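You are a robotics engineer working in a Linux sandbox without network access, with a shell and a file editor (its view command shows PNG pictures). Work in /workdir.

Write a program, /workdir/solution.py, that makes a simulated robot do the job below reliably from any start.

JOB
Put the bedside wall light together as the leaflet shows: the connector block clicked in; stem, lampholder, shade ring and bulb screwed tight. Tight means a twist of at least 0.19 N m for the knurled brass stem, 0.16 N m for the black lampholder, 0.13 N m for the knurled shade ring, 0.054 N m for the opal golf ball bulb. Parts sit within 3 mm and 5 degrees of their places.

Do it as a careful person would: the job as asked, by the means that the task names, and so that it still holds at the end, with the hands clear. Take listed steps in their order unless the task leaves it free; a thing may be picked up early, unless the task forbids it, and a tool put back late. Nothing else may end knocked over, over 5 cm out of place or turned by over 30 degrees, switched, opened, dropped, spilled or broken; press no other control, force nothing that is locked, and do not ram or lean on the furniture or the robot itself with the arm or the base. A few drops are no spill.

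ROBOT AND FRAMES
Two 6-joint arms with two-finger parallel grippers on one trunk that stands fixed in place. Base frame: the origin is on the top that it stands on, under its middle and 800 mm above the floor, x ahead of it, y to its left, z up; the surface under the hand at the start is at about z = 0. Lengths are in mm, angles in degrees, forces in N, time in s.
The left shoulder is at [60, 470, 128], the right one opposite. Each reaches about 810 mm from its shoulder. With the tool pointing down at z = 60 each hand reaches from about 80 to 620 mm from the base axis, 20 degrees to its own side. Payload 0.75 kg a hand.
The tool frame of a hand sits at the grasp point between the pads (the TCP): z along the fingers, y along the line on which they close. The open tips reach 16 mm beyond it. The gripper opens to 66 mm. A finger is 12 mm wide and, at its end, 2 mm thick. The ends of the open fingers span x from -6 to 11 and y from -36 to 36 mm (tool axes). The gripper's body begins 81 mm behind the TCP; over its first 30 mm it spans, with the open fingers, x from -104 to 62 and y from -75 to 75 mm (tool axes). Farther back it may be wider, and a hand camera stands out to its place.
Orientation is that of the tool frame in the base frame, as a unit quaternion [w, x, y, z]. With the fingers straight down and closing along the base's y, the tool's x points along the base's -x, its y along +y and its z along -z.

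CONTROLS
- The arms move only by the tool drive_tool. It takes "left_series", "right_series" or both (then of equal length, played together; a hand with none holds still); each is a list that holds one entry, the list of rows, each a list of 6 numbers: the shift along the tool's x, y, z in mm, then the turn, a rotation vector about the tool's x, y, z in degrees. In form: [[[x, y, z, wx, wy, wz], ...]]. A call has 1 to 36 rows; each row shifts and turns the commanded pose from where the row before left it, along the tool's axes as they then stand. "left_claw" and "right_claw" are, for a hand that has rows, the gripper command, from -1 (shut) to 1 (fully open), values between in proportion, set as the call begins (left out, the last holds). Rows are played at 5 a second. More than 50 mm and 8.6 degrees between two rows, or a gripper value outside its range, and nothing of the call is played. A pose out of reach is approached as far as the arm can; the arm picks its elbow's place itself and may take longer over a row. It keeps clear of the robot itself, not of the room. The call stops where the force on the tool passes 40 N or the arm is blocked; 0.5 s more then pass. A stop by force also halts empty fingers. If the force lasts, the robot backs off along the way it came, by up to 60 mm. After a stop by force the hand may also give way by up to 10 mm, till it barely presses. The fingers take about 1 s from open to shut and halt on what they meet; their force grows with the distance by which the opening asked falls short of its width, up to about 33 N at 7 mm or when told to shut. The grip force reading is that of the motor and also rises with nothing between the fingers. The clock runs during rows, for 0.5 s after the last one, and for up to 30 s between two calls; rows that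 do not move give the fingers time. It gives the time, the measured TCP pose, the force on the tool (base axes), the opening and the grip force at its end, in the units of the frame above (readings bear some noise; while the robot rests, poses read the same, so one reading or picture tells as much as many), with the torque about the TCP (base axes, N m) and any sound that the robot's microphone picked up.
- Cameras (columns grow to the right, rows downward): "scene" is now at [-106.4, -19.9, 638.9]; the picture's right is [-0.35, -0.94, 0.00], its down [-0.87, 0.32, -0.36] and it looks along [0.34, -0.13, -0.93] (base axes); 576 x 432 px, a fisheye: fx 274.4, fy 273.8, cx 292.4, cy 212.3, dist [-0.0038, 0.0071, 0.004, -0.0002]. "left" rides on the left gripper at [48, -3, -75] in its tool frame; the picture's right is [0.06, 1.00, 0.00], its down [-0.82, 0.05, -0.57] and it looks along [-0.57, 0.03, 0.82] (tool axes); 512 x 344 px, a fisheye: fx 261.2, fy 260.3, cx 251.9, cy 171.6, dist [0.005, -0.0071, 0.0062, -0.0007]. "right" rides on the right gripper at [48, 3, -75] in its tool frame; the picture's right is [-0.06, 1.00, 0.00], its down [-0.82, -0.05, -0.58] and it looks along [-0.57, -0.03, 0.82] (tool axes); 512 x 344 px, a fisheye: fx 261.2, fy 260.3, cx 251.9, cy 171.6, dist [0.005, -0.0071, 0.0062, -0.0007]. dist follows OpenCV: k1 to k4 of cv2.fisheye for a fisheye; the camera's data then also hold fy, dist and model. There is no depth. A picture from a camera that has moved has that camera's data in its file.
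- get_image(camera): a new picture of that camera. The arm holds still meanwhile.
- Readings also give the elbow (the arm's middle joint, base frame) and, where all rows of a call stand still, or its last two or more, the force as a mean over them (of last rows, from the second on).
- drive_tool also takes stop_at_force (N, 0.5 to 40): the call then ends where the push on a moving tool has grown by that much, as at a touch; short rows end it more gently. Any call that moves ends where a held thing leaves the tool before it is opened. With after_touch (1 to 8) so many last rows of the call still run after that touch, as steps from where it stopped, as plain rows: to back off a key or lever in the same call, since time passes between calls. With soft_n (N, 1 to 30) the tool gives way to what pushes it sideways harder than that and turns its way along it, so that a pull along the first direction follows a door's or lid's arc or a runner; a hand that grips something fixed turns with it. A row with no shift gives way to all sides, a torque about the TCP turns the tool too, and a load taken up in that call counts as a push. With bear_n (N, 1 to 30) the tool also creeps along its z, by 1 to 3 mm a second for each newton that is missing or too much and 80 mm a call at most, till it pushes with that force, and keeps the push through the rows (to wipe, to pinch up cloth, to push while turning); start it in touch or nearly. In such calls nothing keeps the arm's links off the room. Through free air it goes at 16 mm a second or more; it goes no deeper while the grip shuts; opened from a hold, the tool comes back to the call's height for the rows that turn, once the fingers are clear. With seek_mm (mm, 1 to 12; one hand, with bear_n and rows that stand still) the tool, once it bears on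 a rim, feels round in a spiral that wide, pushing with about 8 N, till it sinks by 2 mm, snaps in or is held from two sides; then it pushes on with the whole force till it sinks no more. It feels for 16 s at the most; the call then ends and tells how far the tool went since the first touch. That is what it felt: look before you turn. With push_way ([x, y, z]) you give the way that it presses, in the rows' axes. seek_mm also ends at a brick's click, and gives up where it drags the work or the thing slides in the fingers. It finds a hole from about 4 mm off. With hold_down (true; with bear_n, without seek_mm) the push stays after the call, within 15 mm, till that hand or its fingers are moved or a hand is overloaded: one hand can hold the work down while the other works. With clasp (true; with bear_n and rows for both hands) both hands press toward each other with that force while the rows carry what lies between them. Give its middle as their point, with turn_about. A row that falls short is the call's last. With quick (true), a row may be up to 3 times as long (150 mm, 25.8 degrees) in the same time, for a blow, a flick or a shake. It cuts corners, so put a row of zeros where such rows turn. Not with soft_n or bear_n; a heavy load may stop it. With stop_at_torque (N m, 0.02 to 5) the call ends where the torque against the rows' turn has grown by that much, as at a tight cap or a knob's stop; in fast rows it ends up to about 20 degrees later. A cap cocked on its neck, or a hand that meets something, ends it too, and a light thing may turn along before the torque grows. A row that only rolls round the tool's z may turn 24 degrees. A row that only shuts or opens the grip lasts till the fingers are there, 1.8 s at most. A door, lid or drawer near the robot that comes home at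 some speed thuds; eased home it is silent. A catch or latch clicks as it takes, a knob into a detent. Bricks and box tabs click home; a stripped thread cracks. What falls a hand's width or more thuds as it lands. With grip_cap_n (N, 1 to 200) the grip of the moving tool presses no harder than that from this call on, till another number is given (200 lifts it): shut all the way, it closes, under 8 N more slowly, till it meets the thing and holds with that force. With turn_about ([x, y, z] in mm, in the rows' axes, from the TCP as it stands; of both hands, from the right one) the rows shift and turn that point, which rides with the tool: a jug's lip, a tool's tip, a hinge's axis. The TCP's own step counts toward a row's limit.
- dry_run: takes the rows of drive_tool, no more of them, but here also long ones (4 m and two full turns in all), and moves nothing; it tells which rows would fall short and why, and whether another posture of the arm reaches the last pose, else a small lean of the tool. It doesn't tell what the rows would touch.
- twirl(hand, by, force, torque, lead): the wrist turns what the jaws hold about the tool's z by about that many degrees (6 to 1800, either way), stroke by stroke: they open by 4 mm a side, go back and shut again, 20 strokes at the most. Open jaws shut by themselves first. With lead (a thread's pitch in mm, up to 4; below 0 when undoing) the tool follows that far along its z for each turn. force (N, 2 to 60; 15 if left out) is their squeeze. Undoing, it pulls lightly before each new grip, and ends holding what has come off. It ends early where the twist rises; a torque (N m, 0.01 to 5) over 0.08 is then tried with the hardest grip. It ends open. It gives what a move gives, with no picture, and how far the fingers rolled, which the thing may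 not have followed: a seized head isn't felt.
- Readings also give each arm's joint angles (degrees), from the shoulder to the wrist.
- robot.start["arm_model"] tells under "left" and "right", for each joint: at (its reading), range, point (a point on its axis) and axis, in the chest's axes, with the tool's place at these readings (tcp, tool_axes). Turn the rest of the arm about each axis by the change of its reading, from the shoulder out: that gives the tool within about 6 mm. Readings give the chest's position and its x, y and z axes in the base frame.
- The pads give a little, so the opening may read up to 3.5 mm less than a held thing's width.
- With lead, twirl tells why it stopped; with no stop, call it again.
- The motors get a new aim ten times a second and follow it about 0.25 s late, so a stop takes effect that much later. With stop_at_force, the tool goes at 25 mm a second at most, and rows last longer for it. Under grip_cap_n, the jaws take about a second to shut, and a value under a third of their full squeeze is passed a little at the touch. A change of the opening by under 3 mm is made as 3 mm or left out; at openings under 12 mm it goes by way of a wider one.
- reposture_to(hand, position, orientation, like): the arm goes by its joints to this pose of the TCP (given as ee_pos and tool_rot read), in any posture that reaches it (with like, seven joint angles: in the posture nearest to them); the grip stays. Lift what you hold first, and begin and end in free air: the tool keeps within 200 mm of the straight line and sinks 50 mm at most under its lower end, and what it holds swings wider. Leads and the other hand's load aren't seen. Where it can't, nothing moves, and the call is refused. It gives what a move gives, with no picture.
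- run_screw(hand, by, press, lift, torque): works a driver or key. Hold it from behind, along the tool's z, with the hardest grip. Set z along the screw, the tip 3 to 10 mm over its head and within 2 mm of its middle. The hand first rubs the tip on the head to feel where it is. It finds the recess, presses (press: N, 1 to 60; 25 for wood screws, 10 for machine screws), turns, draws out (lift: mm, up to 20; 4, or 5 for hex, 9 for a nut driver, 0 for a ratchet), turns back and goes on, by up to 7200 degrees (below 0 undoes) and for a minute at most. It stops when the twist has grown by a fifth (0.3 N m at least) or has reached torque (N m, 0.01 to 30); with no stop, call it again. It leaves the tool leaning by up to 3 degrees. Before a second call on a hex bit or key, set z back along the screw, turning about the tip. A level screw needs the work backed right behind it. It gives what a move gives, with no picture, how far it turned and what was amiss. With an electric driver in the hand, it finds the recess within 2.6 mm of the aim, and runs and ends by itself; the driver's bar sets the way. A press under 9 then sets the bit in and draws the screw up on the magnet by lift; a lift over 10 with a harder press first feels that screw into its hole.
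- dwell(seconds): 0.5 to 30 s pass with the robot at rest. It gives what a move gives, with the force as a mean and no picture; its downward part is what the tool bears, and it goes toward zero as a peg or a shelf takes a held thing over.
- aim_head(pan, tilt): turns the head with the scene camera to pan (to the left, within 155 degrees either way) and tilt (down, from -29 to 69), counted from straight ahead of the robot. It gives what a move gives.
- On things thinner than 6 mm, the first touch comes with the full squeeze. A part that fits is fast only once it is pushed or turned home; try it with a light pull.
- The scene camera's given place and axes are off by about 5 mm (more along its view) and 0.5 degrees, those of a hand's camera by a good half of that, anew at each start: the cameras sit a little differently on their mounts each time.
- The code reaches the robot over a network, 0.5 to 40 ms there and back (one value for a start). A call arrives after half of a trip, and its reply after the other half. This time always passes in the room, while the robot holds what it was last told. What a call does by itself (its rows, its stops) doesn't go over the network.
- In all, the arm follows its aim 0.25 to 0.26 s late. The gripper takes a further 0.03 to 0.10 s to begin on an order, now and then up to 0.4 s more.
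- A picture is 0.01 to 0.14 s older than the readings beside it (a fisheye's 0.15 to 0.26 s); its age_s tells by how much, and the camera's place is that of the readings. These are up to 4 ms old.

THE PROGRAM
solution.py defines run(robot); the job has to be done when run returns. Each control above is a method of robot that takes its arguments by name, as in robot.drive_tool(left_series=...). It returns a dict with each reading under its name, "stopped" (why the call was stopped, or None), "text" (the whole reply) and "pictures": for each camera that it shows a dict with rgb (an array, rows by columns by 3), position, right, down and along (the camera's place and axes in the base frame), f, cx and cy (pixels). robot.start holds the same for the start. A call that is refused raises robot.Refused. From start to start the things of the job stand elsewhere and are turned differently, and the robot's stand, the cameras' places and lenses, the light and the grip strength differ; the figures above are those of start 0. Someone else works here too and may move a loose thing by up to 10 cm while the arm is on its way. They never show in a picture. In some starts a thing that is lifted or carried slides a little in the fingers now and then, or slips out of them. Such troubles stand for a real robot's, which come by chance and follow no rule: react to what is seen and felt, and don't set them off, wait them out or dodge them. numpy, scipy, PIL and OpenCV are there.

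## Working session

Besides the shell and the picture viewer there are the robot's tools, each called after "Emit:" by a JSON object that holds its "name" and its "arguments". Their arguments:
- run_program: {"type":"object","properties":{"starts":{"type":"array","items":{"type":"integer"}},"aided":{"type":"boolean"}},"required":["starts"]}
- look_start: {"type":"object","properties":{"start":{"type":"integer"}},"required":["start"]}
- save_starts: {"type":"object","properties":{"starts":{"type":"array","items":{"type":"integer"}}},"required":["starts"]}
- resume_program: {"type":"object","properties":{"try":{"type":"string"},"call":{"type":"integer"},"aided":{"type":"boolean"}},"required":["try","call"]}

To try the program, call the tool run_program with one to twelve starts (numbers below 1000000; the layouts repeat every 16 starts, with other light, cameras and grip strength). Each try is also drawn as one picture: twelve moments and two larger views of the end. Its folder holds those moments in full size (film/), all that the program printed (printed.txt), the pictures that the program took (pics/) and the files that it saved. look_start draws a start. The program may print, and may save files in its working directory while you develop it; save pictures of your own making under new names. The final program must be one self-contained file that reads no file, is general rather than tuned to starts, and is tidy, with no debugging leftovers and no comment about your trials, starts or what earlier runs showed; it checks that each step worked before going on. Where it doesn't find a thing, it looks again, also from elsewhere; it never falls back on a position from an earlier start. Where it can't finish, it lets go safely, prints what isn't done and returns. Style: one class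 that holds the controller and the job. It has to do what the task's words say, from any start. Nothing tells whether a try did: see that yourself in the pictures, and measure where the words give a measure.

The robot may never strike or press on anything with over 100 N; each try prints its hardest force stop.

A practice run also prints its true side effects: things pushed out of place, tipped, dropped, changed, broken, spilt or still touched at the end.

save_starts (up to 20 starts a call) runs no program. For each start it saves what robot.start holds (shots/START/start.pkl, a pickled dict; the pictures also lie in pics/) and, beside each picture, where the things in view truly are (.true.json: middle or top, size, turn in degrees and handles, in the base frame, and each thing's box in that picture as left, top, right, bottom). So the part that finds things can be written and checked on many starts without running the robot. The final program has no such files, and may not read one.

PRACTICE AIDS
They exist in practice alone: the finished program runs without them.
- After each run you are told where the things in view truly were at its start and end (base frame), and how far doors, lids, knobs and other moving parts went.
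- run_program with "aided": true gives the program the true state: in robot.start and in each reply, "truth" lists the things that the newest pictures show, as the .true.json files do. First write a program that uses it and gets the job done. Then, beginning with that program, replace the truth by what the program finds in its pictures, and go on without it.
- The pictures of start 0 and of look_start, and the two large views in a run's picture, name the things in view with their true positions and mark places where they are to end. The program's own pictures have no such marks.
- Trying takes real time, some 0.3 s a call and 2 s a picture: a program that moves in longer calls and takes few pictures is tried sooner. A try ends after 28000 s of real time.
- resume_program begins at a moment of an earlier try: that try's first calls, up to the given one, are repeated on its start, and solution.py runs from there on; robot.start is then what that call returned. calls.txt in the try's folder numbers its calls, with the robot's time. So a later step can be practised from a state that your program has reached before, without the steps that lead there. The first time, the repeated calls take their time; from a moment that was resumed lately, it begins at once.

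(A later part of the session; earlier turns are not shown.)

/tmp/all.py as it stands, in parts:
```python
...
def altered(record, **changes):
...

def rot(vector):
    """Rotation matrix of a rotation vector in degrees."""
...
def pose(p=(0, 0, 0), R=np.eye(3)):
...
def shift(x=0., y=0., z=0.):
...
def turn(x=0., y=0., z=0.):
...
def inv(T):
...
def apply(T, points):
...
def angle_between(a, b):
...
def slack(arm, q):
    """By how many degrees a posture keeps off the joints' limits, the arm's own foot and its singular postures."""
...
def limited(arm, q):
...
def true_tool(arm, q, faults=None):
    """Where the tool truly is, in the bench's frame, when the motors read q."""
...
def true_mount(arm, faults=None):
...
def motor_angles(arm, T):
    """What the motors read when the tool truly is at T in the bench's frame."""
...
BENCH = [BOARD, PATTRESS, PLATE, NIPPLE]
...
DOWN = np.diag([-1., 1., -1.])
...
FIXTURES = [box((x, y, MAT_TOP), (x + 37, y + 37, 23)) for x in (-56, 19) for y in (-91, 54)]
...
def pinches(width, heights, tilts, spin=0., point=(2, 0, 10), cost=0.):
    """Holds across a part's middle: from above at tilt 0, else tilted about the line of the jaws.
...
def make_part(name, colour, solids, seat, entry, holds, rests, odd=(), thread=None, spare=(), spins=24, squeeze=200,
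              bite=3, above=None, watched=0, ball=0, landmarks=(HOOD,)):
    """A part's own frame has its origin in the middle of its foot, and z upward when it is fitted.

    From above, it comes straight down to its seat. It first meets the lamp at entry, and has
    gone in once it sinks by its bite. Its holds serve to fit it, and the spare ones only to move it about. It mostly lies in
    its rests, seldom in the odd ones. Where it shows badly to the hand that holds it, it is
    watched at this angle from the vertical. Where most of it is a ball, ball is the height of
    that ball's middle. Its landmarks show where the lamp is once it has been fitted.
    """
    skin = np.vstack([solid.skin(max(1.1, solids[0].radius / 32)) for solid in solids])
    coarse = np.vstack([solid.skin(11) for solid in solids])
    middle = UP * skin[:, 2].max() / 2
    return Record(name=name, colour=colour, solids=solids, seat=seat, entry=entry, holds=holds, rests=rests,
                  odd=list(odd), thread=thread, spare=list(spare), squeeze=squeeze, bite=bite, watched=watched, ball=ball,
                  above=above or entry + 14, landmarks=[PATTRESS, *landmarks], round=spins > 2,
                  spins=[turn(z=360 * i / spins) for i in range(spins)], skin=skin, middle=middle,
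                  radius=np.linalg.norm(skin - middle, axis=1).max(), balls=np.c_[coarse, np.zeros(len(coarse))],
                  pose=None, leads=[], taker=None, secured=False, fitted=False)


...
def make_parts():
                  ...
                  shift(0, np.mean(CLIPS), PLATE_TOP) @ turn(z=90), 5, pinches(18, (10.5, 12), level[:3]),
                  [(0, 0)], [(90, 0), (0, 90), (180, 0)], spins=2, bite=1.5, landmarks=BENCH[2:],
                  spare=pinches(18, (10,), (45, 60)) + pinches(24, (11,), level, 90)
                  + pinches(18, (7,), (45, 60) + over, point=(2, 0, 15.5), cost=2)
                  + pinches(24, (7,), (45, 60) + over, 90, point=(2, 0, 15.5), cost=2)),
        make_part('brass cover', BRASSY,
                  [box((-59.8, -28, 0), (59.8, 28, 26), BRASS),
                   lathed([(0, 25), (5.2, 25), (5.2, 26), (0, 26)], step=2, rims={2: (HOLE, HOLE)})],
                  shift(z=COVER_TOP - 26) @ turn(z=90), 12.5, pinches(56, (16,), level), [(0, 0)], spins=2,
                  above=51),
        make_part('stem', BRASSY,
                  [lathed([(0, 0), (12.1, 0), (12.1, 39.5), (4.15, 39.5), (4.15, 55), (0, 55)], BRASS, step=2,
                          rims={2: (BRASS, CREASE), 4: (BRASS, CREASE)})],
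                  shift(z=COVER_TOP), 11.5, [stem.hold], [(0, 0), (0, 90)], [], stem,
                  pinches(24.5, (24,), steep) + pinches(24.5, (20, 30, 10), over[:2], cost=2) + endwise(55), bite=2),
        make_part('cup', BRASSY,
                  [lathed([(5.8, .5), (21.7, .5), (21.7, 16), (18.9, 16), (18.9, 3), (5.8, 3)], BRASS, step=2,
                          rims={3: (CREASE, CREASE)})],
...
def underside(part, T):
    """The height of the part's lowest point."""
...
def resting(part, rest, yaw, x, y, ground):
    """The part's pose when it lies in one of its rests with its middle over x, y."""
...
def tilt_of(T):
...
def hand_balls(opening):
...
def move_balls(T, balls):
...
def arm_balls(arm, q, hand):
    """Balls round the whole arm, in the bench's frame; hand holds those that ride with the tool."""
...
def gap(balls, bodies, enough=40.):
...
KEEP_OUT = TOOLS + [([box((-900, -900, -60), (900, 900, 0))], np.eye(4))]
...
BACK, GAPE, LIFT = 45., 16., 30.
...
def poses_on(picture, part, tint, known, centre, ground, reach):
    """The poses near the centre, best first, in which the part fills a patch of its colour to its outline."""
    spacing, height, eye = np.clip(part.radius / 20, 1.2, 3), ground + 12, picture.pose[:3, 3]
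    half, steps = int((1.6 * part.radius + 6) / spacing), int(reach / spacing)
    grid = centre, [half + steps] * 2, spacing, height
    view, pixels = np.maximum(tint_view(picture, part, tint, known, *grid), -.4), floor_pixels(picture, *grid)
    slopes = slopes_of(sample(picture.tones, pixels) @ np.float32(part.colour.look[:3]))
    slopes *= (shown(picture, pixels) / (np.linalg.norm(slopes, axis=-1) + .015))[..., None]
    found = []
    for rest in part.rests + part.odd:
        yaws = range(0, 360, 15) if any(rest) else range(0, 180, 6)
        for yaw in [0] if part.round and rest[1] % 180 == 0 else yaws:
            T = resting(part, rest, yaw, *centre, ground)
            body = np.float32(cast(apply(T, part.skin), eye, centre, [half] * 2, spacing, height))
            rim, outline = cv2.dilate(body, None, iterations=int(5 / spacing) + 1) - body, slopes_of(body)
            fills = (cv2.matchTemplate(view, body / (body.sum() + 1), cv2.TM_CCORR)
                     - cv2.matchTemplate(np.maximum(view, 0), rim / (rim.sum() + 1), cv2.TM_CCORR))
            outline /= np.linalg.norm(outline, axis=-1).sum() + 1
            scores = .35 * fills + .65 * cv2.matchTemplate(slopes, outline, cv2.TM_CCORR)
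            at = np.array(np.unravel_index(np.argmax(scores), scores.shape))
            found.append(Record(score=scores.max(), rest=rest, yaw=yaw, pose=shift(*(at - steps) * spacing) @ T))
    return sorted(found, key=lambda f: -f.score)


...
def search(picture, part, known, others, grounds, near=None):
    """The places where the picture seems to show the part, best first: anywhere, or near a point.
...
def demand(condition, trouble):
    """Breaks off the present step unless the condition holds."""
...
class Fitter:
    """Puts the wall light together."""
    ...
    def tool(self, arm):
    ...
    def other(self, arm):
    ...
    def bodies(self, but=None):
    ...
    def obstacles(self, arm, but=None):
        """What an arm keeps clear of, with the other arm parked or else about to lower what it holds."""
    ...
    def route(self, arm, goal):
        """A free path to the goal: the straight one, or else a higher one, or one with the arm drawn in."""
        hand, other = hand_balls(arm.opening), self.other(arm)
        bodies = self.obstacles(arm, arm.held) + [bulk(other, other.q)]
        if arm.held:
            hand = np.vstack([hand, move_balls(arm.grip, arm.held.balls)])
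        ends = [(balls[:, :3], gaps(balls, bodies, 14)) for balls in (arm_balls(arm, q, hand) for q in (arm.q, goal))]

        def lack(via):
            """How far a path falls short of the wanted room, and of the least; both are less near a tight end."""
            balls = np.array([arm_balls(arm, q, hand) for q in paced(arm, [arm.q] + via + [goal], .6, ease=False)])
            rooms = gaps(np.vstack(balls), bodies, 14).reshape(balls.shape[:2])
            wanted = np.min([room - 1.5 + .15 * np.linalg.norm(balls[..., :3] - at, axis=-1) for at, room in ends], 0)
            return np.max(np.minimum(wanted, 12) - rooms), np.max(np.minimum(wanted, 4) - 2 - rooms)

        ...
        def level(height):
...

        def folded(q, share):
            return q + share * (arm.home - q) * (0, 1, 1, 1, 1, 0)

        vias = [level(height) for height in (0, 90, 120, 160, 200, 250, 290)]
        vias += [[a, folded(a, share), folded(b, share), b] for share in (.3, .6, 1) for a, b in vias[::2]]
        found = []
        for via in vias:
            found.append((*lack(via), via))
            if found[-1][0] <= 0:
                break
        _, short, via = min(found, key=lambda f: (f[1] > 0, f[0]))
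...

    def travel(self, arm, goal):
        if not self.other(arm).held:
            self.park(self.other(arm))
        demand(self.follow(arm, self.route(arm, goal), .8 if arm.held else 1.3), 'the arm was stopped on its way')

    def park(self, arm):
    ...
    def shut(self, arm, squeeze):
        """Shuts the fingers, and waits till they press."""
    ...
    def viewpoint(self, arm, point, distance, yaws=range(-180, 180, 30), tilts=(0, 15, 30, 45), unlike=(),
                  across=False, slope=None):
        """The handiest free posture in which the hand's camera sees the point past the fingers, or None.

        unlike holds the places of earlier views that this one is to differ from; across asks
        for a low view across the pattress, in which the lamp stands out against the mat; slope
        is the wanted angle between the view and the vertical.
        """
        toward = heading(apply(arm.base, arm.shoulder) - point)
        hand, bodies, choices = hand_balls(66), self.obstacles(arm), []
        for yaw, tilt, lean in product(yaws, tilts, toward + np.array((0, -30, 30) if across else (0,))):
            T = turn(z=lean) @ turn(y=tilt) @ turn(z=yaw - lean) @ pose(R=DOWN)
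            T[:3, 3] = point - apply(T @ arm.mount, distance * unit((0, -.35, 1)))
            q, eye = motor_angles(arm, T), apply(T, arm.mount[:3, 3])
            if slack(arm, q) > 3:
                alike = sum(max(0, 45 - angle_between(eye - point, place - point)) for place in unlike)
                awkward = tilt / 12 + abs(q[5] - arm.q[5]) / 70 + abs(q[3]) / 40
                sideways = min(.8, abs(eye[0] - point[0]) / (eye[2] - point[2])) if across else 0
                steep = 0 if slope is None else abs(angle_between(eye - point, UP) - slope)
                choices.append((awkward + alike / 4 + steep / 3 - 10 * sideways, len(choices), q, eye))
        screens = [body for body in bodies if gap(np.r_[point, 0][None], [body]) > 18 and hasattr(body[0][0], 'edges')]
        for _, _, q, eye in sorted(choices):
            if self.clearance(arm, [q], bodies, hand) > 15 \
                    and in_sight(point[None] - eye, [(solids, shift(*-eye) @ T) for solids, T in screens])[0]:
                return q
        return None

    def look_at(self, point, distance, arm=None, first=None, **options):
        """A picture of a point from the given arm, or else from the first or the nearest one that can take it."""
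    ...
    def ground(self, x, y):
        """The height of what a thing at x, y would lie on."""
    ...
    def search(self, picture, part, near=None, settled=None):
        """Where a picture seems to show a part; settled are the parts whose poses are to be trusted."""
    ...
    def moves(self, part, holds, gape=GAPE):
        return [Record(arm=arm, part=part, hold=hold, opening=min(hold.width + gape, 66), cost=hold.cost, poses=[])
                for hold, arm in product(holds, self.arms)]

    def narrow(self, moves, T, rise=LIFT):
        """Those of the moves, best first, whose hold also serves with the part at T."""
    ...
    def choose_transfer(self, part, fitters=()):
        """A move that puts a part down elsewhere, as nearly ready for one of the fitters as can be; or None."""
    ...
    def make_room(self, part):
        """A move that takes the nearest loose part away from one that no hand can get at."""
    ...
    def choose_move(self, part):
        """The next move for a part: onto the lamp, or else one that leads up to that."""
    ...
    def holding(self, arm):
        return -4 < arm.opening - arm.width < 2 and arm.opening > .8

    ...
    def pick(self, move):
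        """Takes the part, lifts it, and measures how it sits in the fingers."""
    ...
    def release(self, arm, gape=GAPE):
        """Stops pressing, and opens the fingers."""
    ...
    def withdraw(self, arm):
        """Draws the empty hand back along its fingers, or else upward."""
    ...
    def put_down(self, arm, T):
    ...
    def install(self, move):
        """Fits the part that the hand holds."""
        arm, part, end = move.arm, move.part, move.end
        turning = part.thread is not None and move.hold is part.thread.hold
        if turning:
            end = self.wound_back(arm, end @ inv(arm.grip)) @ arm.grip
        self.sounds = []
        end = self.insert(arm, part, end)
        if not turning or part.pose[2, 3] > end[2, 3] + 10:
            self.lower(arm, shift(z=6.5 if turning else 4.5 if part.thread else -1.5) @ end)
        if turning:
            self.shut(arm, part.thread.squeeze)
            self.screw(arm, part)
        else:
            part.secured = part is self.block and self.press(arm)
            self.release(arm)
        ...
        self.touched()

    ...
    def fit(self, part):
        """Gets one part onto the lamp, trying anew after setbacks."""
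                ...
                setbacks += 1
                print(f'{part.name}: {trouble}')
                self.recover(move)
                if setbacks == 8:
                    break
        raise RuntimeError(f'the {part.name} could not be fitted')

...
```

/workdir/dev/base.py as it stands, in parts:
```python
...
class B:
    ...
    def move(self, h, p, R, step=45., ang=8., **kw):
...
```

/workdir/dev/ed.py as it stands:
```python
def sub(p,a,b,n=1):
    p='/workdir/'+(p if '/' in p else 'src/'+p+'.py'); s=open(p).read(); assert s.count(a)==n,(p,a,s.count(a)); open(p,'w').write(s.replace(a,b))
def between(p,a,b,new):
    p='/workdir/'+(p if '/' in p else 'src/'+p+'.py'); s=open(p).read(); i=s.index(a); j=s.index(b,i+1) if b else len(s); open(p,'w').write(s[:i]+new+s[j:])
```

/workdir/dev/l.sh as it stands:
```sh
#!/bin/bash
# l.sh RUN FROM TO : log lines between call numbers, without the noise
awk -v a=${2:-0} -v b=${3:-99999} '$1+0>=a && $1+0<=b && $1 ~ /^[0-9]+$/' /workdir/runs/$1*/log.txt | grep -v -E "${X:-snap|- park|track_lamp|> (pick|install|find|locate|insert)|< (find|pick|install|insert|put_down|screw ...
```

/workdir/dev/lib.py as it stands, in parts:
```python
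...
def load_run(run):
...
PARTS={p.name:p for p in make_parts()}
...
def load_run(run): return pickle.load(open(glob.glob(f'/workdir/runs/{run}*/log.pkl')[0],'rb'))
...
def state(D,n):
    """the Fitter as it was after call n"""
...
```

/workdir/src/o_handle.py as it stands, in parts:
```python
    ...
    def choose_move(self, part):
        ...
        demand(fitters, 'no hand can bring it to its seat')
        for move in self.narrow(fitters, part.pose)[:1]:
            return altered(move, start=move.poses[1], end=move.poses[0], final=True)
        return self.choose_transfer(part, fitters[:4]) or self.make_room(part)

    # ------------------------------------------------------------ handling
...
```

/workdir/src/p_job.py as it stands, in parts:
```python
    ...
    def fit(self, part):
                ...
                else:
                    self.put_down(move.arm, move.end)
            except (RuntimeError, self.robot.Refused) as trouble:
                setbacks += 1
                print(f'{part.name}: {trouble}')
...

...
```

```bash
cd /workdir && X="snap|- park|track_lamp" dev/l.sh 030_start24 528 543 | cut -c1-180; X="snap|- park|track_lamp" dev/l.sh 030_start45 505 560 | cut -c1-180; grep -h -A3 "< insert <\[.* 122.2\]" runs/0{29,30}_*/log.txt | grep -E "lower|shut" | sed -E 's/ +/ /g' | sed -E 's/<[^>]*>//' | cut -c1-140
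```

```text
 528 1053 - measure_held fit(0.53 of 123 x[-0.3 0.1 -0.0 -0.0 -0.1 -0.0]) shade ring: mine [-0.1 1.1 161.8] t0.2 ERR [-2.1 1.1 -0.2] t1 y-8 grip <[-0.0 0.1 27.1] t178.9 h180> 
 529 1054 - hover [l [-0.1 -0.2 178.8] t1 r-165 foot [-0.2 -0.7 151.7] t0.0 o40.9 F[-4.5 10.7 -3.7] tw0.01] 
 530 1056 - lower <[-0.2 -1.1 148.1] t0.6 h103> [l [-0.1 -0.4 175.2] t2 r-165 foot [-0.2 -1.1 148.1] t0.6 o40.9 F[6.3 -12.3 4.6] tw-0.02] 
 531 1058 - lower <[-0.5 -1.2 143.9] t0.5 h103> [l [-0.5 -0.5 171.0] t2 r-165 foot [-0.5 -1.2 143.9] t0.5 o40.9 F[0.9 -1.6 4.9] tw0.00] 
 531 1058 < insert <[-0.5 -1.2 122.2] t0.0 h103> [l [-0.5 -0.5 171.0] t2 r-165 foot [-0.5 -1.2 143.9] t0.5 o40.9 F[0.9 -1.6 4.9] tw0.00] 
 532 1061 - lower <[-0.8 -2.1 140.7] t1.2 h103> [l [-1.0 -1.1 167.7] t2 r-165 foot [-0.8 -2.1 140.7] t1.2 o40.6 F[1.0 -2.7 18.8] tw-0.03] 
 533 1064 - shut [l [-1.2 -1.4 165.6] t2 r-165 foot [-1.0 -2.4 138.5] t1.2 o41.2 F[0.8 -0.7 10.7] tw-0.00] 
 533 1064 > screw left shade ring
 535 1065 !! stopped in row 2 (left hand): the torque grew by the amount asked; the commanded pose is now the measured one | None
 535 1066 - stroke True [l [-1.3 -1.8 163.3] t2 r-159 o41.2 F[2.1 -0.9 0.8] tw-0.05] 
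 537 1068 - release [l [-1.1 -1.9 163.4] t2 r-161 o55.2 F[2.8 -3.5 2.0] tw0.03] 
 539 1070 fit shade ring <[0.0 0.0 140.6] t0.0 h0> -> <[-2.1 0.3 141.1] t0.9 h-0> 0.61 of 127
 543 1079 - shut [l [-1.1 -1.0 163.7] t0 r-165 o27.0 F[-2.9 2.0 2.1] tw0.04] 
 543 1079 XX regrip it is no longer on its thread [l [-1.1 -1.0 163.7] t0 r-165 o27.0 F[-2.9 2.0 2.1] tw0.04]
 543 1079 > recover move(shade ring left tilt 0 w 43 final True <[-104.9 -100.4 11.6] t0.0 h-105> -> <[0.0 0.0 122.2] t0.0 h-60>)
 506 1087 - release [r [0.9 -2.9 198.1] t33 r3 o60.5 F[-1.9 -3.5 -4.6] tw0.02] 
 508 1090 - withdraw [r [-9.5 -25.5 235.7] t33 r3 o65.5 F[3.8 5.5 -1.0] tw-0.03] 
 508 1090 < install cpu 5
 508 1090 == MARK inspect bulb
 508 1090 > inspect bulb
 513 1101 fit bulb <[0.0 0.0 132.0] t0.0 h0> -> <[4.1 -0.3 130.9] t0.8 h0> 0.34 of 192
 513 1101 fit bulb <[0.0 0.0 137.7] t0.0 h0> -> <[-0.6 0.8 140.4] t0.7 h-0> 0.64 of 196
 513 1101 fit bulb <[0.0 0.0 143.3] t0.0 h0> -> <[-0.7 0.8 140.5] t0.6 h-0> 0.64 of 197
 513 1101 fit bulb <[0.0 0.0 149.0] t0.0 h0> -> <[-1.7 0.1 148.0] t2.0 h-0> 0.20 of 229
 513 1101 < inspect True bulb: mine [-0.7 0.4 178.8] t0.6 ERR [-0.7 0.4 0.8] t0 y57 
 513 1101 > reach_thread bulb
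 518 1115 - shut [l [-0.9 1.2 199.3] t0 r-165 o43.9 F[4.4 -8.5 0.7] tw0.01] 
 519 1116 < reach_thread left 
 519 1116 > screw left bulb
 521 1125 - stroke False [l [-0.1 0.7 194.4] t0 r165 o43.6 F[0.2 -3.2 0.5] tw0.01] 
 523 1128 - release [l [-0.2 0.6 194.3] t0 r165 o57.2 F[-0.9 1.5 -0.7] tw0.00] 
 525 1132 fit bulb <[0.0 0.0 138.1] t0.0 h0> -> <[-0.0 0.0 137.5] t0.4 h-0> 0.78 of 70
 530 1140 - shut [l [-1.1 1.0 194.8] t0 r-165 o43.6 F[0.5 -0.1 1.5] tw-0.02] 
 530 1140 - regrip [l [-1.1 1.0 194.8] t0 r-165 o43.6 F[0.5 -0.1 1.5] tw-0.02] bulb: mine [0.0 0.0 176.1] t0.0 ERR [0.0 0.0 1.1] t0 y88 
 532 1150 XX stroke the fingers slid off it [l [-2.2 2.1 188.0] t1 r164 o41.0 F[-1.4 2.5 0.8] tw0.03]
 532 1150 > recover move(bulb right tilt 30 w 45 final True <[31.2 -537.3 6.3] t71.9 h108> -> <[0.0 0.0 132.0] t0.0 h60>)
 534 1153 - release [l [-2.3 2.2 188.0] t1 r164 o57.2 F[0.0 1.5 -0.1] tw0.01] 
 536 1158 - withdraw [l [-3.0 1.6 231.6] t2 r164 o65.9 F[-0.8 1.0 -1.4] tw-0.02] 
 536 1158 < recover 
 536 1158 == MARK inspect bulb
 536 1158 > inspect bulb
 540 1168 fit bulb <[0.0 0.0 132.0] t0.0 h0> -> <[-0.1 0.0 134.9] t0.4 h-0> 0.78 of 191
 540 1168 fit bulb <[0.0 0.0 137.7] t0.0 h0> -> <[-0.1 0.0 135.0] t0.4 h-0> 0.78 of 191
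 540 1168 fit bulb <[0.0 0.0 143.3] t0.0 h0> -> <[-0.4 1.4 142.3] t2.8 h0> 0.27 of 198
 540 1168 fit bulb <[0.0 0.0 149.0] t0.0 h0> -> <[-0.3 0.5 148.6] t1.4 h0> 0.16 of 218
 540 1168 < inspect True bulb: mine [-0.4 0.1 173.3] t0.4 ERR [-0.4 0.1 0.3] t0 y119 
 540 1168 > reach_thread bulb
 545 1186 - shut [l [-0.4 -0.1 193.5] t0 r-165 o43.6 F[-0.7 0.1 0.4] tw0.01] 
 546 1187 < reach_thread left 
 546 1187 > screw left bulb
 548 1202 - stroke False [l [-0.6 0.5 186.3] t1 r80 o41.8 F[-0.1 1.0 0.3] tw0.03] 
 550 1205 - release [l [-0.4 0.5 186.1] t1 r80 o56.5 F[-0.9 0.0 0.6] tw0.00] 
 552 1208 fit bulb <[0.0 0.0 133.2] t0.0 h0> -> <[-0.1 0.1 132.7] t0.3 h-0> 0.76 of 67
 557 1216 - shut [l [-0.1 -0.5 189.9] t0 r-165 o43.2 F[-4.7 6.5 -0.2] tw0.04] 
 557 1216 - regrip [l [-0.1 -0.5 189.9] t0 r-165 o43.2 F[-4.7 6.5 -0.2] tw0.04] bulb: mine [0.0 0.0 171.3] t0.0 ERR [0.0 0.0 0.3] t0 y-124 
 559 1217 !! stopped in row 26 (left hand): the torque grew by the amount asked; the commanded pose is now the measured one | None
 559 1225 - stroke True [l [-0.3 1.0 186.7] t1 r-1 o42.5 F[-1.6 3.2 -0.5] tw-0.10] 
 527 1019 - lower  [r [ -0.4 -1.0 155.2] t1 r-165 foot [ 0.1 -0.7 132.0] t0.2 o41.8 F[-1.1 -1.5 2.2] tw0.03] 
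 528 1022 - shut [r [ -0.1 -1.3 153.0] t1 r-165 foot [ 0.4 -1.0 129.8] t0.2 o42.4 F[1.3 1.0 7.5] tw0.05] 
 507 1073 - lower  [r [ 0.4 1.3 160.7] t1 r-165 foot [ 0.6 1.1 138.0] t0.7 o41.9 F[ 1.7 0.0 17.1] tw0.06] 
 508 1076 - shut [r [ 0.7 1.7 157.9] t1 r-165 foot [ 0.9 1.6 135.2] t0.9 o42.6 F[ 0.8 -0.8 8.0] tw0.07] 
 446 931 - lower  [r [ -0.4 -0.5 157.1] t1 r-165 foot [ -0.5 -0.8 132.9] t0.3 o40.9 F[4.5 7.2 6.7] tw-0.03] 
 447 934 - shut [r [ -0.3 -0.7 156.2] t1 r-165 foot [ -0.5 -1.0 132.0] t0.4 o41.4 F[5.0 8.8 1.9] tw0.01] 
 456 942 - lower  [l [ 0.8 -0.5 151.7] t2 r-165 foot [ 0.7 -0.4 130.0] t0.2 o40.5 F[-3.7 7.4 4.2] tw-0.01] 
 457 945 - shut [l [ 1.0 -0.7 151.5] t1 r-165 foot [ 0.9 -0.5 129.8] t0.3 o41.0 F[-3.9 6.7 3.1] tw0.03] 
 481 974 - lower  [r [ 0.8 0.5 156.9] t1 r-165 foot [ 0.2 0.1 132.7] t0.1 o41.9 F[3.8 9.1 3.3] tw0.03] 
 482 977 - shut [r [ 0.8 0.3 155.5] t1 r-165 foot [ 0.3 -0.0 131.4] t0.1 o42.3 F[6.0 9.4 2.0] tw-0.01] 
 497 1012 - lower  [l [ -0.6 -0.1 155.7] t1 r-165 foot [ -0.7 -0.4 130.0] t0.2 o40.6 F[ 7.2 -11.0 1.2] tw-0.05] 
 498 1015 - shut [l [ -0.7 0.4 156.1] t1 r-165 foot [ -0.8 0.0 130.4] t0.3 o41.2 F[ 1.1 -0.2 -4.8] tw0.01] 
 472 978 - lower  [r [ -0.6 1.0 154.6] t1 r-165 foot [ 0.0 1.8 131.0] t0.3 o40.6 F[0.8 0.9 3.6] tw0.05] 
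 473 981 - shut [r [ -0.5 0.9 153.3] t1 r-165 foot [ 0.2 1.6 129.7] t0.3 o41.2 F[-0.1 -2.9 3.4] tw0.04] 
 485 961 - lower  [r [ 0.7 0.7 154.9] t1 r-165 foot [ 1.0 0.8 133.0] t0.5 o40.7 F[0.6 0.9 3.1] tw0.03] 
 486 964 - shut [r [ 0.7 0.9 153.5] t1 r-165 foot [ 1.0 1.0 131.6] t0.5 o41.1 F[-1.4 -0.9 3.3] tw0.03] 
 532 1061 - lower  [l [ -1.0 -1.1 167.7] t2 r-165 foot [ -0.8 -2.1 140.7] t1.2 o40.6 F[ 1.0 -2.7 18.8] tw-0.03] 
 533 1064 - shut [l [ -1.2 -1.4 165.6] t2 r-165 foot [ -1.0 -2.4 138.5] t1.2 o41.2 F[ 0.8 -0.7 10.7] tw-0.00] 
 453 910 - lower  [r [ -3.3 -1.0 152.9] t1 r-165 foot [ -1.3 0.5 129.5] t0.1 o40.7 F[2.6 4.3 7.6] tw-0.02] 
 454 912 - shut [r [ -3.3 -0.8 152.8] t1 r-165 foot [ -1.3 0.7 129.4] t0.1 o41.0 F[3.0 4.0 8.0] tw-0.00] 
 451 927 - lower  [r [ -2.2 -0.9 153.9] t2 r-165 foot [ -0.8 1.0 129.8] t0.2 o40.7 F[2.6 2.1 7.6] tw-0.01] 
 452 930 - shut [r [ -2.2 -0.9 153.9] t2 r-165 foot [ -0.8 0.9 129.8] t0.2 o41.2 F[-1.3 -3.8 0.3] tw0.02] 
 465 977 - lower  [l [ -1.1 1.9 153.7] t1 r-165 foot [ -1.2 0.8 129.3] t0.3 o40.6 F[ 1.1 -1.1 3.9] tw-0.02] 
 466 980 - shut [l [ -1.2 1.8 152.6] t1 r-165 foot [ -1.3 0.7 128.2] t0.3 o41.0 F[ 1.2 -0.7 7.7] tw-0.01] 
 466 960 - lower  [r [ -1.1 -0.2 156.4] t1 r-165 foot [ -0.9 0.4 132.5] t0.1 o41.0 F[3.9 7.0 2.1] tw0.01] 
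 467 963 - shut [r [ -1.3 -0.6 154.9] t1 r-165 foot [ -1.1 -0.1 131.1] t0.1 o41.5 F[4.9 7.5 2.2] tw0.05] 
 411 879 - lower  [l [ -0.7 0.0 153.8] t0 r-165 foot [ -1.4 -0.3 129.7] t0.4 o40.7 F[-1.4 0.3 7.5] tw-0.02] 
 412 882 - shut [l [ -1.4 -0.2 153.1] t0 r-165 foot [ -2.0 -0.4 129.1] t0.4 o41.0 F[-0.7 0.9 8.0] tw-0.04] 
 424 904 - lower  [r [ 0.4 1.5 152.3] t1 r-165 foot [ 0.1 0.3 129.3] t0.2 o41.5 F[0.4 0.8 3.1] tw0.07] 
 425 907 - shut [r [ 0.8 1.7 151.8] t1 r-165 foot [ 0.6 0.6 128.8] t0.4 o42.0 F[3.3 6.9 9.5] tw-0.03] 
```

```bash
cd /workdir && python3 - <<'E'
exec(open('/workdir/dev/ed.py').read())
between('m_motion',"        def folded(q, share):","        found = []\n",'''        def folded(q, share):
            return q + share * (arm.home - q) * (0, 1, 1, 1, 1, 0)

        def swung(q, by):
            return np.r_[min(arm.q[0], goal[0]) - by, q[1:]]

        levels = [level(height) for height in (0, 90, 120, 160, 200, 250, 290)]
        vias = levels + [[a, folded(a, share), folded(b, share), b] for share in (.3, .6, 1) for a, b in levels[::2]]
        vias += [[a, swung(a, by), swung(b, by), b] for by in (0, 8, 16) for a, b in levels[::2]]
''')
sub('m_motion','''"""A free path to the goal: the straight one, or else a higher one, or one with the arm drawn in."""''','''"""A free path to the goal: straight, or else higher, or with the arm drawn in, or round the mast's front."""''')
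sub('o_handle',"return -4 < arm.opening - arm.width < 2","return -5.5 < arm.opening - arm.width < 2")
sub('p_job','''        if turning:
            self.shut(arm, part.thread.squeeze)''','''        if turning and part.pose[2, 3] < end[2, 3] + 13:
            self.shut(arm, part.thread.squeeze)''')
sub('o_handle','''        return [Record(arm=arm, part=part, hold=hold, opening=min(hold.width + gape, 66), cost=hold.cost, poses=[])
                for hold, arm in product(holds, self.arms)]''','''        """The ways to take a part; a hand or a hold that has failed on it costs more."""
        return [Record(arm=arm, part=part, hold=hold, opening=min(hold.width + gape, 66), poses=[],
                       cost=hold.cost + sum(2 + 2 * (move.hold is hold) for move in part.failures if move.arm is arm))
                for hold, arm in product(holds, self.arms)]''')
sub('d_shapes',"pose=None, leads=[], taker=None,","pose=None, leads=[], failures=[], taker=None,")
sub('p_job','''                print(f'{part.name}: {trouble}')
''','''                print(f'{part.name}: {trouble}')
                if move:
                    move.part.failures.append(move)
''')
E
cat > /tmp/t13.py <<'E'
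exec(open('/workdir/dev/lib.py').read())
D=load_run('030_start41'); s=state(D,462); part=s.parts[6]; part.pose=[r for r in D['pics'] if r.n>462][0].poses[part.name]
L,R=s.arms
for k in range(3):
    mv=s.choose_move(part); print(mv.arm.hand,mv.hold.tilt,mv.cost,mv.end[:3,3]); a=mv.arm
    goal=motor_angles(a,mv.start@mv.hold.tool@shift(z=-BACK)); t=time.time()
    try: print(np.array(s.route(a,goal)).round(0).tolist(),time.time()-t)
    except RuntimeError as e: print(e)
    part.failures.append(mv)
E
python3 /tmp/t13.py
```

```text
left 15 7.69174040722614 [-105.  150.   11.]
[[108.0, -31.0, 117.0, -0.0, 94.0, 1.0], [73.0, -31.0, 117.0, -0.0, 94.0, 1.0], [73.0, 49.0, 35.0, -10.0, 91.0, -111.0], [81.0, 49.0, 35.0, -10.0, 91.0, -111.0], [81.0, 48.0, 45.0, -10.0, 82.0, -109.0]] 0.8783183097839355
right 0 10.929721568889326 [-105.  -75.   11.]
[[108.0, -30.0, 117.0, -0.0, 94.0, 1.0], [69.0, 11.0, 106.0, 1.0, 65.0, -19.0], [69.0, 11.0, 106.0, 1.0, 65.0, -19.0]] 0.017694950103759766
left 15 11.6917841146864 [-105.  150.   11.]
[[108.0, -31.0, 117.0, -0.0, 94.0, 1.0], [73.0, -31.0, 117.0, -0.0, 94.0, 1.0], [73.0, 49.0, 35.0, -10.0, 91.0, -111.0], [81.0, 49.0, 35.0, -10.0, 91.0, -111.0], [81.0, 48.0, 44.0, -10.0, 83.0, -109.0]] 0.9148309230804443
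```

```bash
cd /workdir && python3 - <<'E'
exec(open('/workdir/dev/ed.py').read())
sub('o_handle','''        for move in self.narrow(fitters, part.pose)[:1]:
            return altered(move, start=move.poses[1], end=move.poses[0], final=True)
        return self.choose_transfer(part, fitters[:4]) or self.make_room(part)
''','''        direct = self.narrow(fitters, part.pose)
        transfer = (not direct or len(part.failures) > 2) and self.choose_transfer(part, fitters[:4])
        if direct and not transfer:
            return altered(direct[0], start=direct[0].poses[1], end=direct[0].poses[0], final=True)
        return transfer or self.make_room(part)
''')
sub('p_job','''                    self.put_down(move.arm, move.end)
''','''                    self.put_down(move.arm, move.end)
                    move.part.failures = []
''')
E
ls -lt dev | head -30; ls shots | head -30 | tr '\n' ' '
```

```text
total 99308
-rw-r--r-- 1 agent agent      6927 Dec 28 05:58 lib.py
-rw-r--r-- 1 agent agent      2205 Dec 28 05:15 replay.py
-rw-r--r-- 1 agent agent       629 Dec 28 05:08 bias.py
-rw-r--r-- 1 agent agent      9532 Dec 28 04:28 devbase.py
-rw-r--r-- 1 agent agent      1081 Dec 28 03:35 x_drop.py
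-rw-r--r-- 1 agent agent       530 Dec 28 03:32 pecks.py
-rw-r--r-- 1 agent agent       887 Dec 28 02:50 x_bulb.py
-rw-r--r-- 1 agent agent       546 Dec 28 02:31 x_tight.py
-rw-r--r-- 1 agent agent      1392 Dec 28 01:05 x22.py
-rw-r--r-- 1 agent agent      1530 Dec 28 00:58 x21.py
-rw-r--r-- 1 agent agent      2094 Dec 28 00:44 x20.py
-rw-r--r-- 1 agent agent       347 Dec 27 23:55 ed.py
-rwxr-xr-x 1 agent agent       390 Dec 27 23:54 l.sh
-rw-r--r-- 1 agent agent       386 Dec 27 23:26 ck.py
drwxr-xr-x 2 agent agent      4096 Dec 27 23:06 old
-rw-r--r-- 1 agent agent      1345 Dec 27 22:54 tsearch.py
-rw-r--r-- 1 agent agent      1492 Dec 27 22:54 thand.py
-rw-r--r-- 1 agent agent 101533096 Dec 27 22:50 light.pkl
-rw-r--r-- 1 agent agent      1377 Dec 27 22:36 stiff.py
-rw-r--r-- 1 agent agent      1188 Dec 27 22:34 col.py
-rw-r--r-- 1 agent agent      2245 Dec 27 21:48 dims.py
-rw-r--r-- 1 agent agent      1160 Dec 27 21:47 cal.py
-rw-r--r-- 1 agent agent      1274 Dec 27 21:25 e3.py
-rw-r--r-- 1 agent agent      1340 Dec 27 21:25 lag.py
-rw-r--r-- 1 agent agent      1851 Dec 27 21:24 err2.py
-rw-r--r-- 1 agent agent      1234 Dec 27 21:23 err1.py
-rw-r--r-- 1 agent agent      1599 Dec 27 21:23 ba2.py
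-rw-r--r-- 1 agent agent      2864 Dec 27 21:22 ba1.py
-rw-r--r-- 1 agent agent       878 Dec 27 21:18 view.py
0 1 10 11 12 13 14 2 3 4 5 6 7 8 9 
```

```bash
cd /workdir && cat > dev/dry.py <<'E'
# dry.py SEED0 N : planner + routes on random scenes with a perfect robot
import os; os.environ['OMP_NUM_THREADS']='1'
exec(open('/workdir/dev/lib.py').read())
import re,io,contextlib,traceback
cv2.setNumThreads(1)
def layouts():
    if os.path.exists('/tmp/lay.pkl'): return pickle.load(open('/tmp/lay.pkl','rb'))
    out={}
    for f in sorted(glob.glob('/workdir/runs/0[23]*_start*/log.pkl'))[::-1]:
        k=int(f.split('start')[1].split('/')[0])%16
        if k in out or int(f.split('runs/')[1][:3])<26: continue
        D=pickle.load(open(f,'rb')); log=open(f[:-3]+'txt').read(); poses={}
        for name in PARTS:
            m=re.search(r'^ *(\d+) +\d+ +< locate True %s:'%name,log,re.M)
            if m: poses[name]=[r for r in D['pics'] if r.n>int(m.group(1))][0].poses[name]
        if len(poses)==8: out[k]=(D['marks'][min(D['marks'])],poses)
    pickle.dump(out,open('/tmp/lay.pkl','wb')); return out
class Dry(Fitter):
    def follow(s,arm,path,*a,opening=None,**k):
        arm.parked=False; arm.q=arm.command=np.array(path[-1]); 
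        if arm.held: arm.held.pose=s.tool(arm)@arm.grip
        return True
    def spread(s,arm,o): arm.opening=o; arm.parked=False
    def shut(s,arm,q): pass
    def holding(s,arm): return True
    def snap(s,arm): arm.sighted=True; return Record(pose=s.tool(arm)@true_mount(arm),arm=arm)
    def confirm(s,arm,part,start): return start,0
    def measure_held(s,arm,watched=False):
        if watched and s.other(arm).parked: demand(s.look_at(arm.held.pose[:3,3],125+arm.held.radius,s.other(arm),tilts=(20,35,50,65),slope=arm.held.watched),'no watch')
    def locate(s,part,near):
        P=[]
        for _ in range(2):
            p=s.look_at(near,125+part.radius,unlike=[x.pose[:3,3] for x in P]); demand(p,'no view'); P.append(p)
        s.angles.append((round(angle_between(P[0].pose[:3,3]-near,P[1].pose[:3,3]-near)),part.name)); return True
    def find(s,part):
        for a in s.arms: s.park(a)
        s.locate(part,apply(part.pose,part.middle))
    def inspect(s,part):
        P=[]
        for _ in range(2):
            p=s.look_at(apply(part.seat,part.middle),125+part.radius,tilts=(20,35,50),across=True,unlike=[x.pose[:3,3] for x in P]); demand(p,'no seat view'); P.append(p)
        part.pose=part.seat if part.secured or not part.thread else shift(z=7)@part.seat; return True
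    def press(s,arm): return True
    def touched(s):
        for a in s.arms: a.sighted=False
    def screw(s,arm,part):
        arm.held=None; part.secured=True; part.pose=part.seat; s.release(arm,12); s.withdraw(arm)
    def reach_thread(s,part): return Fitter.reach_thread(s,part)
    def choose_move(s,part):
        m=Fitter.choose_move(s,part); s.seq.append(m.part.name[:4]+m.arm.hand[0].upper()+('' if m.final else '>')); return m
    def recover(s,move):
        s.seq.append('XX'); s.tb.append([x.name for x in traceback.extract_tb(sys.exc_info()[2])][1:]); Fitter.recover(s,move)
def scene(seed,L):
    rng=np.random.default_rng(seed); k=sorted(L)[seed%len(L)]; c,poses=L[k]
    s=Dry(Record(start=c['start'],Refused=KeyError)); s.seq=[]; s.tb=[]; s.angles=[]
    for a,d in zip(s.arms,c['arms']): vars(a).update(d); a.q=a.command=a.home; a.parked=True; a.opening=66; a.held=None
    s.parts[0].seat[1,3]=c['clip']; s.scenery=KEEP_OUT+[(BENCH+FIXTURES,np.eye(4))]
    for p in s.parts: p.pose=poses[p.name]
    i=(seed//len(L))%8; part=s.parts[i]
    for p in s.parts[:i]: p.fitted=True; p.pose=p.seat
    drop=rng.random()<.4
    for _ in range(500):
        m=apply(part.pose,part.middle)[:2]
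        if drop: xy=m*rng.random()+rng.normal(size=2)*45; R=(part.rests+part.odd)[rng.integers(len(part.rests+part.odd))]; R=(0,73) if part.ball else (0,0) if R==(0,30) else R; T=resting(part,R,rng.uniform(0,360),*xy,s.ground(*xy))
        else:
            xy=m+rot((0,0,rng.uniform(0,360)))[:2,0]*rng.uniform(30,100); T=shift(*xy)@turn(z=rng.uniform(-40,40))@shift(*-m)@part.pose; T=shift(z=s.ground(*xy)-underside(part,T))@T
        if gap(move_balls(shift(z=2.5)@T,part.balls),s.scenery+s.bodies(part))>1: break
    part.pose=T; return s,part,k,drop
if __name__=='__main__':
    L=layouts()
    for seed in range(int(sys.argv[1]),int(sys.argv[1])+int(sys.argv[2])):
        s,part,k,drop=scene(seed,L); T=part.pose; t=time.time(); out=io.StringIO()
        with contextlib.redirect_stdout(out):
            try: s.fit(part); [s.park(a) for a in s.arms]; res='ok'
            except RuntimeError as e: res='FAIL'
        print(seed,res,'L%d'%k,'drop' if drop else 'move',part.name,apply(T,part.middle).round(0),'t%.0f'%tilt_of(T),' '.join(s.seq),'%.0fs'%(time.time()-t),'minang',min(s.angles or [0]),sorted(set(out.getvalue().split('\n')[:-1])),s.tb[:1],flush=True)
E
python3 dev/dry.py 0 1 && (timeout 560 python3 dev/dry.py 1 119 > /tmp/dry1.txt 2>&1 & timeout 560 python3 dev/dry.py 120 120 > /tmp/dry2.txt 2>&1; wait); cat /tmp/dry[12].txt | wc -l; grep -h -E "XX|FAIL|Error" /tmp/dry[12].txt | cut -c1-330
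```

```text
0 ok L0 move connector block [-114.  230.   19.] t0 connL 0s minang (28, 'connector block') [] []
239
27 FAIL L12 move brass cover [91. 88. 25.] t0 XX XX XX XX XX XX XX XX 4s minang (29, 'brass cover') ['brass cover: no hand can take it from where it lies'] [['choose_move', 'choose_move', 'make_room']]
74 ok L14 move lampholder [ -1. -46.  76.] t95 lampR> XX lampR> lampR 13s minang (32, 'lampholder') ['lampholder: the arm has no free way'] [['put_down', 'carry', 'route', 'demand']]
107 ok L2 move bulb [ 109. -285.   30.] t72 bulbR XX bulbR XX bulbR 7s minang (40, 'bulb') ['bulb: no watch'] [['install', 'insert', 'measure_held', 'demand']]
193 FAIL L13 move lampholder [ 83. 267.  31.] t103 lampL> XX lampL> XX lampL> XX lampL> XX lampL> XX lampL> XX lampL> XX lampL> XX 55s minang (29, 'lampholder') ['lampholder: the arm has no free way'] [['put_down', 'carry', 'route', 'demand']]
```

```bash
cd /workdir && cat > /tmp/t14.py <<'E'
import sys; sys.argv=['x']; __name__='m'
exec(open('/workdir/dev/dry.py').read()); L=layouts()
names=lambda s,but:['tools','glue','leaflet','table','bench']+[p.name for p in s.parts if p is not but]+['mast','other']
def near(s,arm,q,hand,but,lim=14): return {n:round(float(gap(arm_balls(arm,q,hand),[b])),0) for n,b in zip(names(s,but),s.obstacles(arm,but)) if gap(arm_balls(arm,q,hand),[b])<lim}
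s,part,k,drop=scene(27,L); print(part.pose.round(1), {n:round(float(gap(move_balls(part.pose,part.balls),[b])),0) for n,b in zip(names(s,part),s.obstacles(s.arms[0],part))})
for arm in s.arms:
  for h in part.holds:
    for sp in part.spins:
        T=part.pose@sp@h.tool; q=motor_angles(arm,T); q2=motor_angles(arm,T@shift(z=-BACK))
        if slack(arm,q)>0: print(arm.hand,h.tilt,q.round(0),round(slack(arm,q)),near(s,arm,q,hand_balls(64),part,5),near(s,arm,q2,hand_balls(64),part,5))
for seed in (193,74):
    s,part,k,drop=scene(seed,L); s.find(part); mv=s.choose_move(part); s.pick(mv); arm=mv.arm
    goal=motor_angles(arm,shift(z=LIFT)@mv.end@inv(arm.grip)); hand=np.vstack([hand_balls(arm.opening),move_balls(arm.grip,part.balls)])
    print(seed,mv.hold.tilt,arm.q,s.tool(arm)[:3,3],goal,true_tool(arm,goal)[:3,3],near(s,arm,arm.q,hand,part),near(s,arm,goal,hand,part))
    for h in (90,120,160,200,250,290):
        print(h,[(lambda l:(round(slack(arm,l)),round(abs(l-q).max()),near(s,arm,limited(arm,l),hand,part)))(motor_angles(arm,shift(z=max(0,h-true_tool(arm,q)[2,3]))@true_tool(arm,q))) for q in (arm.q,goal)])
E
python3 /tmp/t14.py
```

```text
[[ 0.1 -1.  -0.  90.5]
 [ 1.   0.1 -0.  87.5]
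 [ 0.  -0.   1.  12. ]
 [ 0.   0.   0.   1. ]] {'tools': 40.0, 'glue': 40.0, 'leaflet': 19.0, 'table': 12.0, 'bench': 0.0, 'connector block': 40.0, 'stem': 40.0, 'cup': 40.0, 'lampholder': 40.0, 'shade': 40.0, 'shade ring': 40.0, 'bulb': 40.0, 'mast': 40.0, 'other': 40.0}
left 60 [  33.   27.  114.   92.   50. -137.] 36 {'tools': 0.0, 'leaflet': 3.0, 'bench': 0.0} {'tools': -5.0}
left 45 [  38.   23.  109.   69.   41. -112.] 27 {'tools': 5.0, 'bench': 0.0} {'tools': 0.0}
left 30 [ 60.  51.  50. -15. 102. 140.] 19 {'bench': 0.0} {}
left 30 [ 43.  23. 102.  40.  42. -82.] 28 {'bench': 0.0} {}
left 15 [ 57.  40.  67.  -7.  84. 139.] 30 {'bench': -0.0} {}
left 15 [ 48.  26.  92.  17.  52. -59.] 38 {'bench': -0.0} {}
left 0 [ 52.  31.  81.   3.  67. 133.] 39 {'bench': -0.0} {}
left 0 [ 53.  32.  80.   3.  67. -47.] 38 {'bench': 0.0} {}
left 15 [ 48.  26.  93.  17.  52. 120.] 38 {'bench': 0.0} {}
left 15 [ 57.  41.  66.  -7.  84. -41.] 29 {'bench': 0.0} {}
left 30 [ 42.  23. 102.  40.  42.  98.] 28 {'bench': 0.0} {}
left 30 [ 60.  52.  48. -15. 103. -40.] 18 {'bench': 1.0} {}
left 45 [ 37.  23. 110.  69.  41.  67.] 27 {'tools': 4.0, 'bench': 0.0, 'lampholder': -16.0} {'tools': -0.0}
left 60 [ 33.  27. 114.  93.  50.  42.] 36 {'tools': -0.0, 'leaflet': 1.0, 'table': -14.0, 'bench': -26.0, 'lampholder': -30.0} {'tools': -5.0, 'bench': -4.0, 'lampholder': -19.0}
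right 60 [  55.   37.   94.  106.   23. -124.] 9 {'bench': -2.0} {}
right 45 [ 57.  37.  85.  47.  22. -64.] 8 {'bench': -1.0} {}
right 30 [ 59.  41.  70.  15.  41. -33.] 27 {'bench': 0.0} {}
right 15 [ 61.  52.  46.   4.  67. -23.] 18 {'bench': -0.0} {}
right 15 [ 61.  51.  48.   4.  66. 157.] 18 {'bench': 0.0} {}
right 30 [ 59.  41.  71.  16.  40. 146.] 26 {'bench': 1.0} {}
right 45 [ 57.  37.  86.  48.  22. 114.] 8 {'bench': 1.0} {}
right 60 [ 55.  37.  95. 107.  23.  55.] 9 {'table': -14.0, 'bench': -26.0} {'bench': -4.0, 'shade': -16.0}
193 70 [  8.25  -6.03 138.45  49.28  25.53  76.89] [ 80.49 267.21  69.28] [ 83.63  33.45 101.77 -36.92 107.27 152.27] [-109.36  117.45   66.8 ] {'tools': 9.0} {}
90 [(13, 8, {'tools': -3.0}), (16, 3, {})]
120 [(16, 16, {'tools': -11.0}), (13, 7, {})]
160 [(21, 24, {'tools': -11.0}), (8, 11, {})]
200 [(27, 30, {'tools': -11.0}), (3, 16, {})]
250 [(31, 35, {}), (-3, 22, {})]
290 [(32, 39, {}), (-8, 29, {})]
74 40 [  50.05    4.3   126.4    85.8    31.13 -111.69] [ -0.03 -62.25 112.2 ] [ 62.13   7.11 120.74  53.79  40.21  84.71] [-101.02  -56.89   82.37] {'stem': 8.0, 'cup': -1.0} {}
90 [(17, 0, {'stem': 8.0, 'cup': -1.0}), (27, 2, {})]
120 [(17, 3, {'stem': 10.0, 'cup': -1.0}), (31, 8, {})]
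160 [(19, 17, {}), (36, 16, {})]
200 [(22, 30, {}), (42, 22, {})]
250 [(28, 42, {}), (47, 28, {})]
290 [(33, 51, {}), (47, 33, {})]
```

```bash
cd /workdir && python3 - <<'E'
exec(open('/workdir/dev/ed.py').read())
between('m_motion',"        found = []\n        for via in vias:","    def travel(",'''        best, dice = (np.inf, np.inf, []), np.random.default_rng(0)
        for count in range(len(vias) + 400):
            if best[1] <= 0 or best[0] <= 0 and count >= len(vias):
                break
            via = vias[count] if count < len(vias) else [jostled(q) for q in best[2]]
            best = min(best, (*lack(via), via), key=lambda way: way[:2])
        demand(best[0] <= 0, 'the arm has no free way')
        return best[2] + [goal]

''')
sub('m_motion','''            """How far a path falls short of the wanted room, and of the least; both are less near a tight end."""''','''            """How far a path falls short of the least room, and of the wanted; both are less near a tight end."""''')
sub('m_motion','''            return np.max(np.minimum(wanted, 12) - rooms), np.max(np.minimum(wanted, 4) - 2 - rooms)''','''            return max(0, np.max(np.minimum(wanted, 4) - 2 - rooms)), np.max(np.minimum(wanted, 12) - rooms)''')
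sub('m_motion','''        levels = [level''','''        def jostled(q):
            other = q + dice.normal(size=6) * dice.choice((0, 3, 10))
            return limited(arm, other) if slack(arm, other) > min(0, slack(arm, q)) else q

        levels = [level''')
sub('m_motion','''        """A free path to the goal: straight, or else higher, or with the arm drawn in, or round the mast's front."""''','''        """A free path to the goal.

        It is straight, or higher, or has the arm drawn in or swung round the mast's front; where
        none of these is free, the best of them is bent at random till it is.
        """''')
sub('n_look',"for yaw, tilt, lean in product(yaws, tilts, toward + np.array((0, -30, 30) if across else (0,))):\n            T = turn(z=lean) @ turn(y=tilt) @ turn(z=yaw - lean) @ pose(R=DOWN)",
 "for yaw, tilt, lean in product(yaws, tilts, (0, -30, 30)):\n            T = turn(z=toward + lean) @ turn(y=tilt) @ turn(z=yaw - toward - lean) @ pose(R=DOWN)")
sub('n_look',"(eye[2] - point[2])) if across else 0","(eye[2] - point[2])) if across else -abs(lean) / 30")
sub('d_shapes','''[(0, 0)], spins=2,
                  above=51),''','''[(0, 0)], spins=2,
                  above=51, spare=pinches(56, (20, 25), level[:3], cost=2)),''')
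E
cat > /tmp/t5.py <<'E'
exec(open('/workdir/dev/lib.py').read())
D=load_run('029_start24'); s=state(D,659)
L,R=s.arms; R.held=None
for a in s.arms:
    t=time.time()
    try: print(a.hand,np.array(s.route(a,a.home)).round(0).tolist(),'%.1f'%(time.time()-t))
    except RuntimeError as e: print(a.hand,e,'%.1f'%(time.time()-t))
E
python3 /tmp/t5.py; for i in 27 74 107 193; do python3 dev/dry.py $i 1; done | cut -c1-300
```

```text
left [[85.0, 38.0, 40.0, -10.0, 31.0, -111.0], [47.0, -29.0, 111.0, -13.0, 109.0, -120.0], [107.0, -35.0, 120.0, -21.0, 85.0, -14.0], [105.0, -18.0, 130.0, -2.0, 97.0, 17.0], [107.0, -30.0, 117.0, -0.0, 93.0, 0.0]] 6.4
right [[22.0, -8.0, 99.0, -4.0, 118.0, -4.0], [50.0, -10.0, 101.0, -10.0, 120.0, -19.0], [34.0, -25.0, 113.0, -6.0, 111.0, 16.0], [98.0, -41.0, 104.0, -2.0, 89.0, 15.0], [107.0, -30.0, 117.0, 0.0, 93.0, 0.0]] 9.1
27 ok L12 move brass cover [91. 88. 25.] t0 brasR> brasR 2s minang (29, 'brass cover') [] []
74 ok L14 move lampholder [ -1. -46.  76.] t95 lampR> lampR 8s minang (32, 'lampholder') [] []
107 ok L2 move bulb [ 109. -285.   30.] t72 bulbR 4s minang (40, 'bulb') [] []
193 ok L13 move lampholder [ 83. 267.  31.] t103 lampL> lampL 7s minang (29, 'lampholder') [] []
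```

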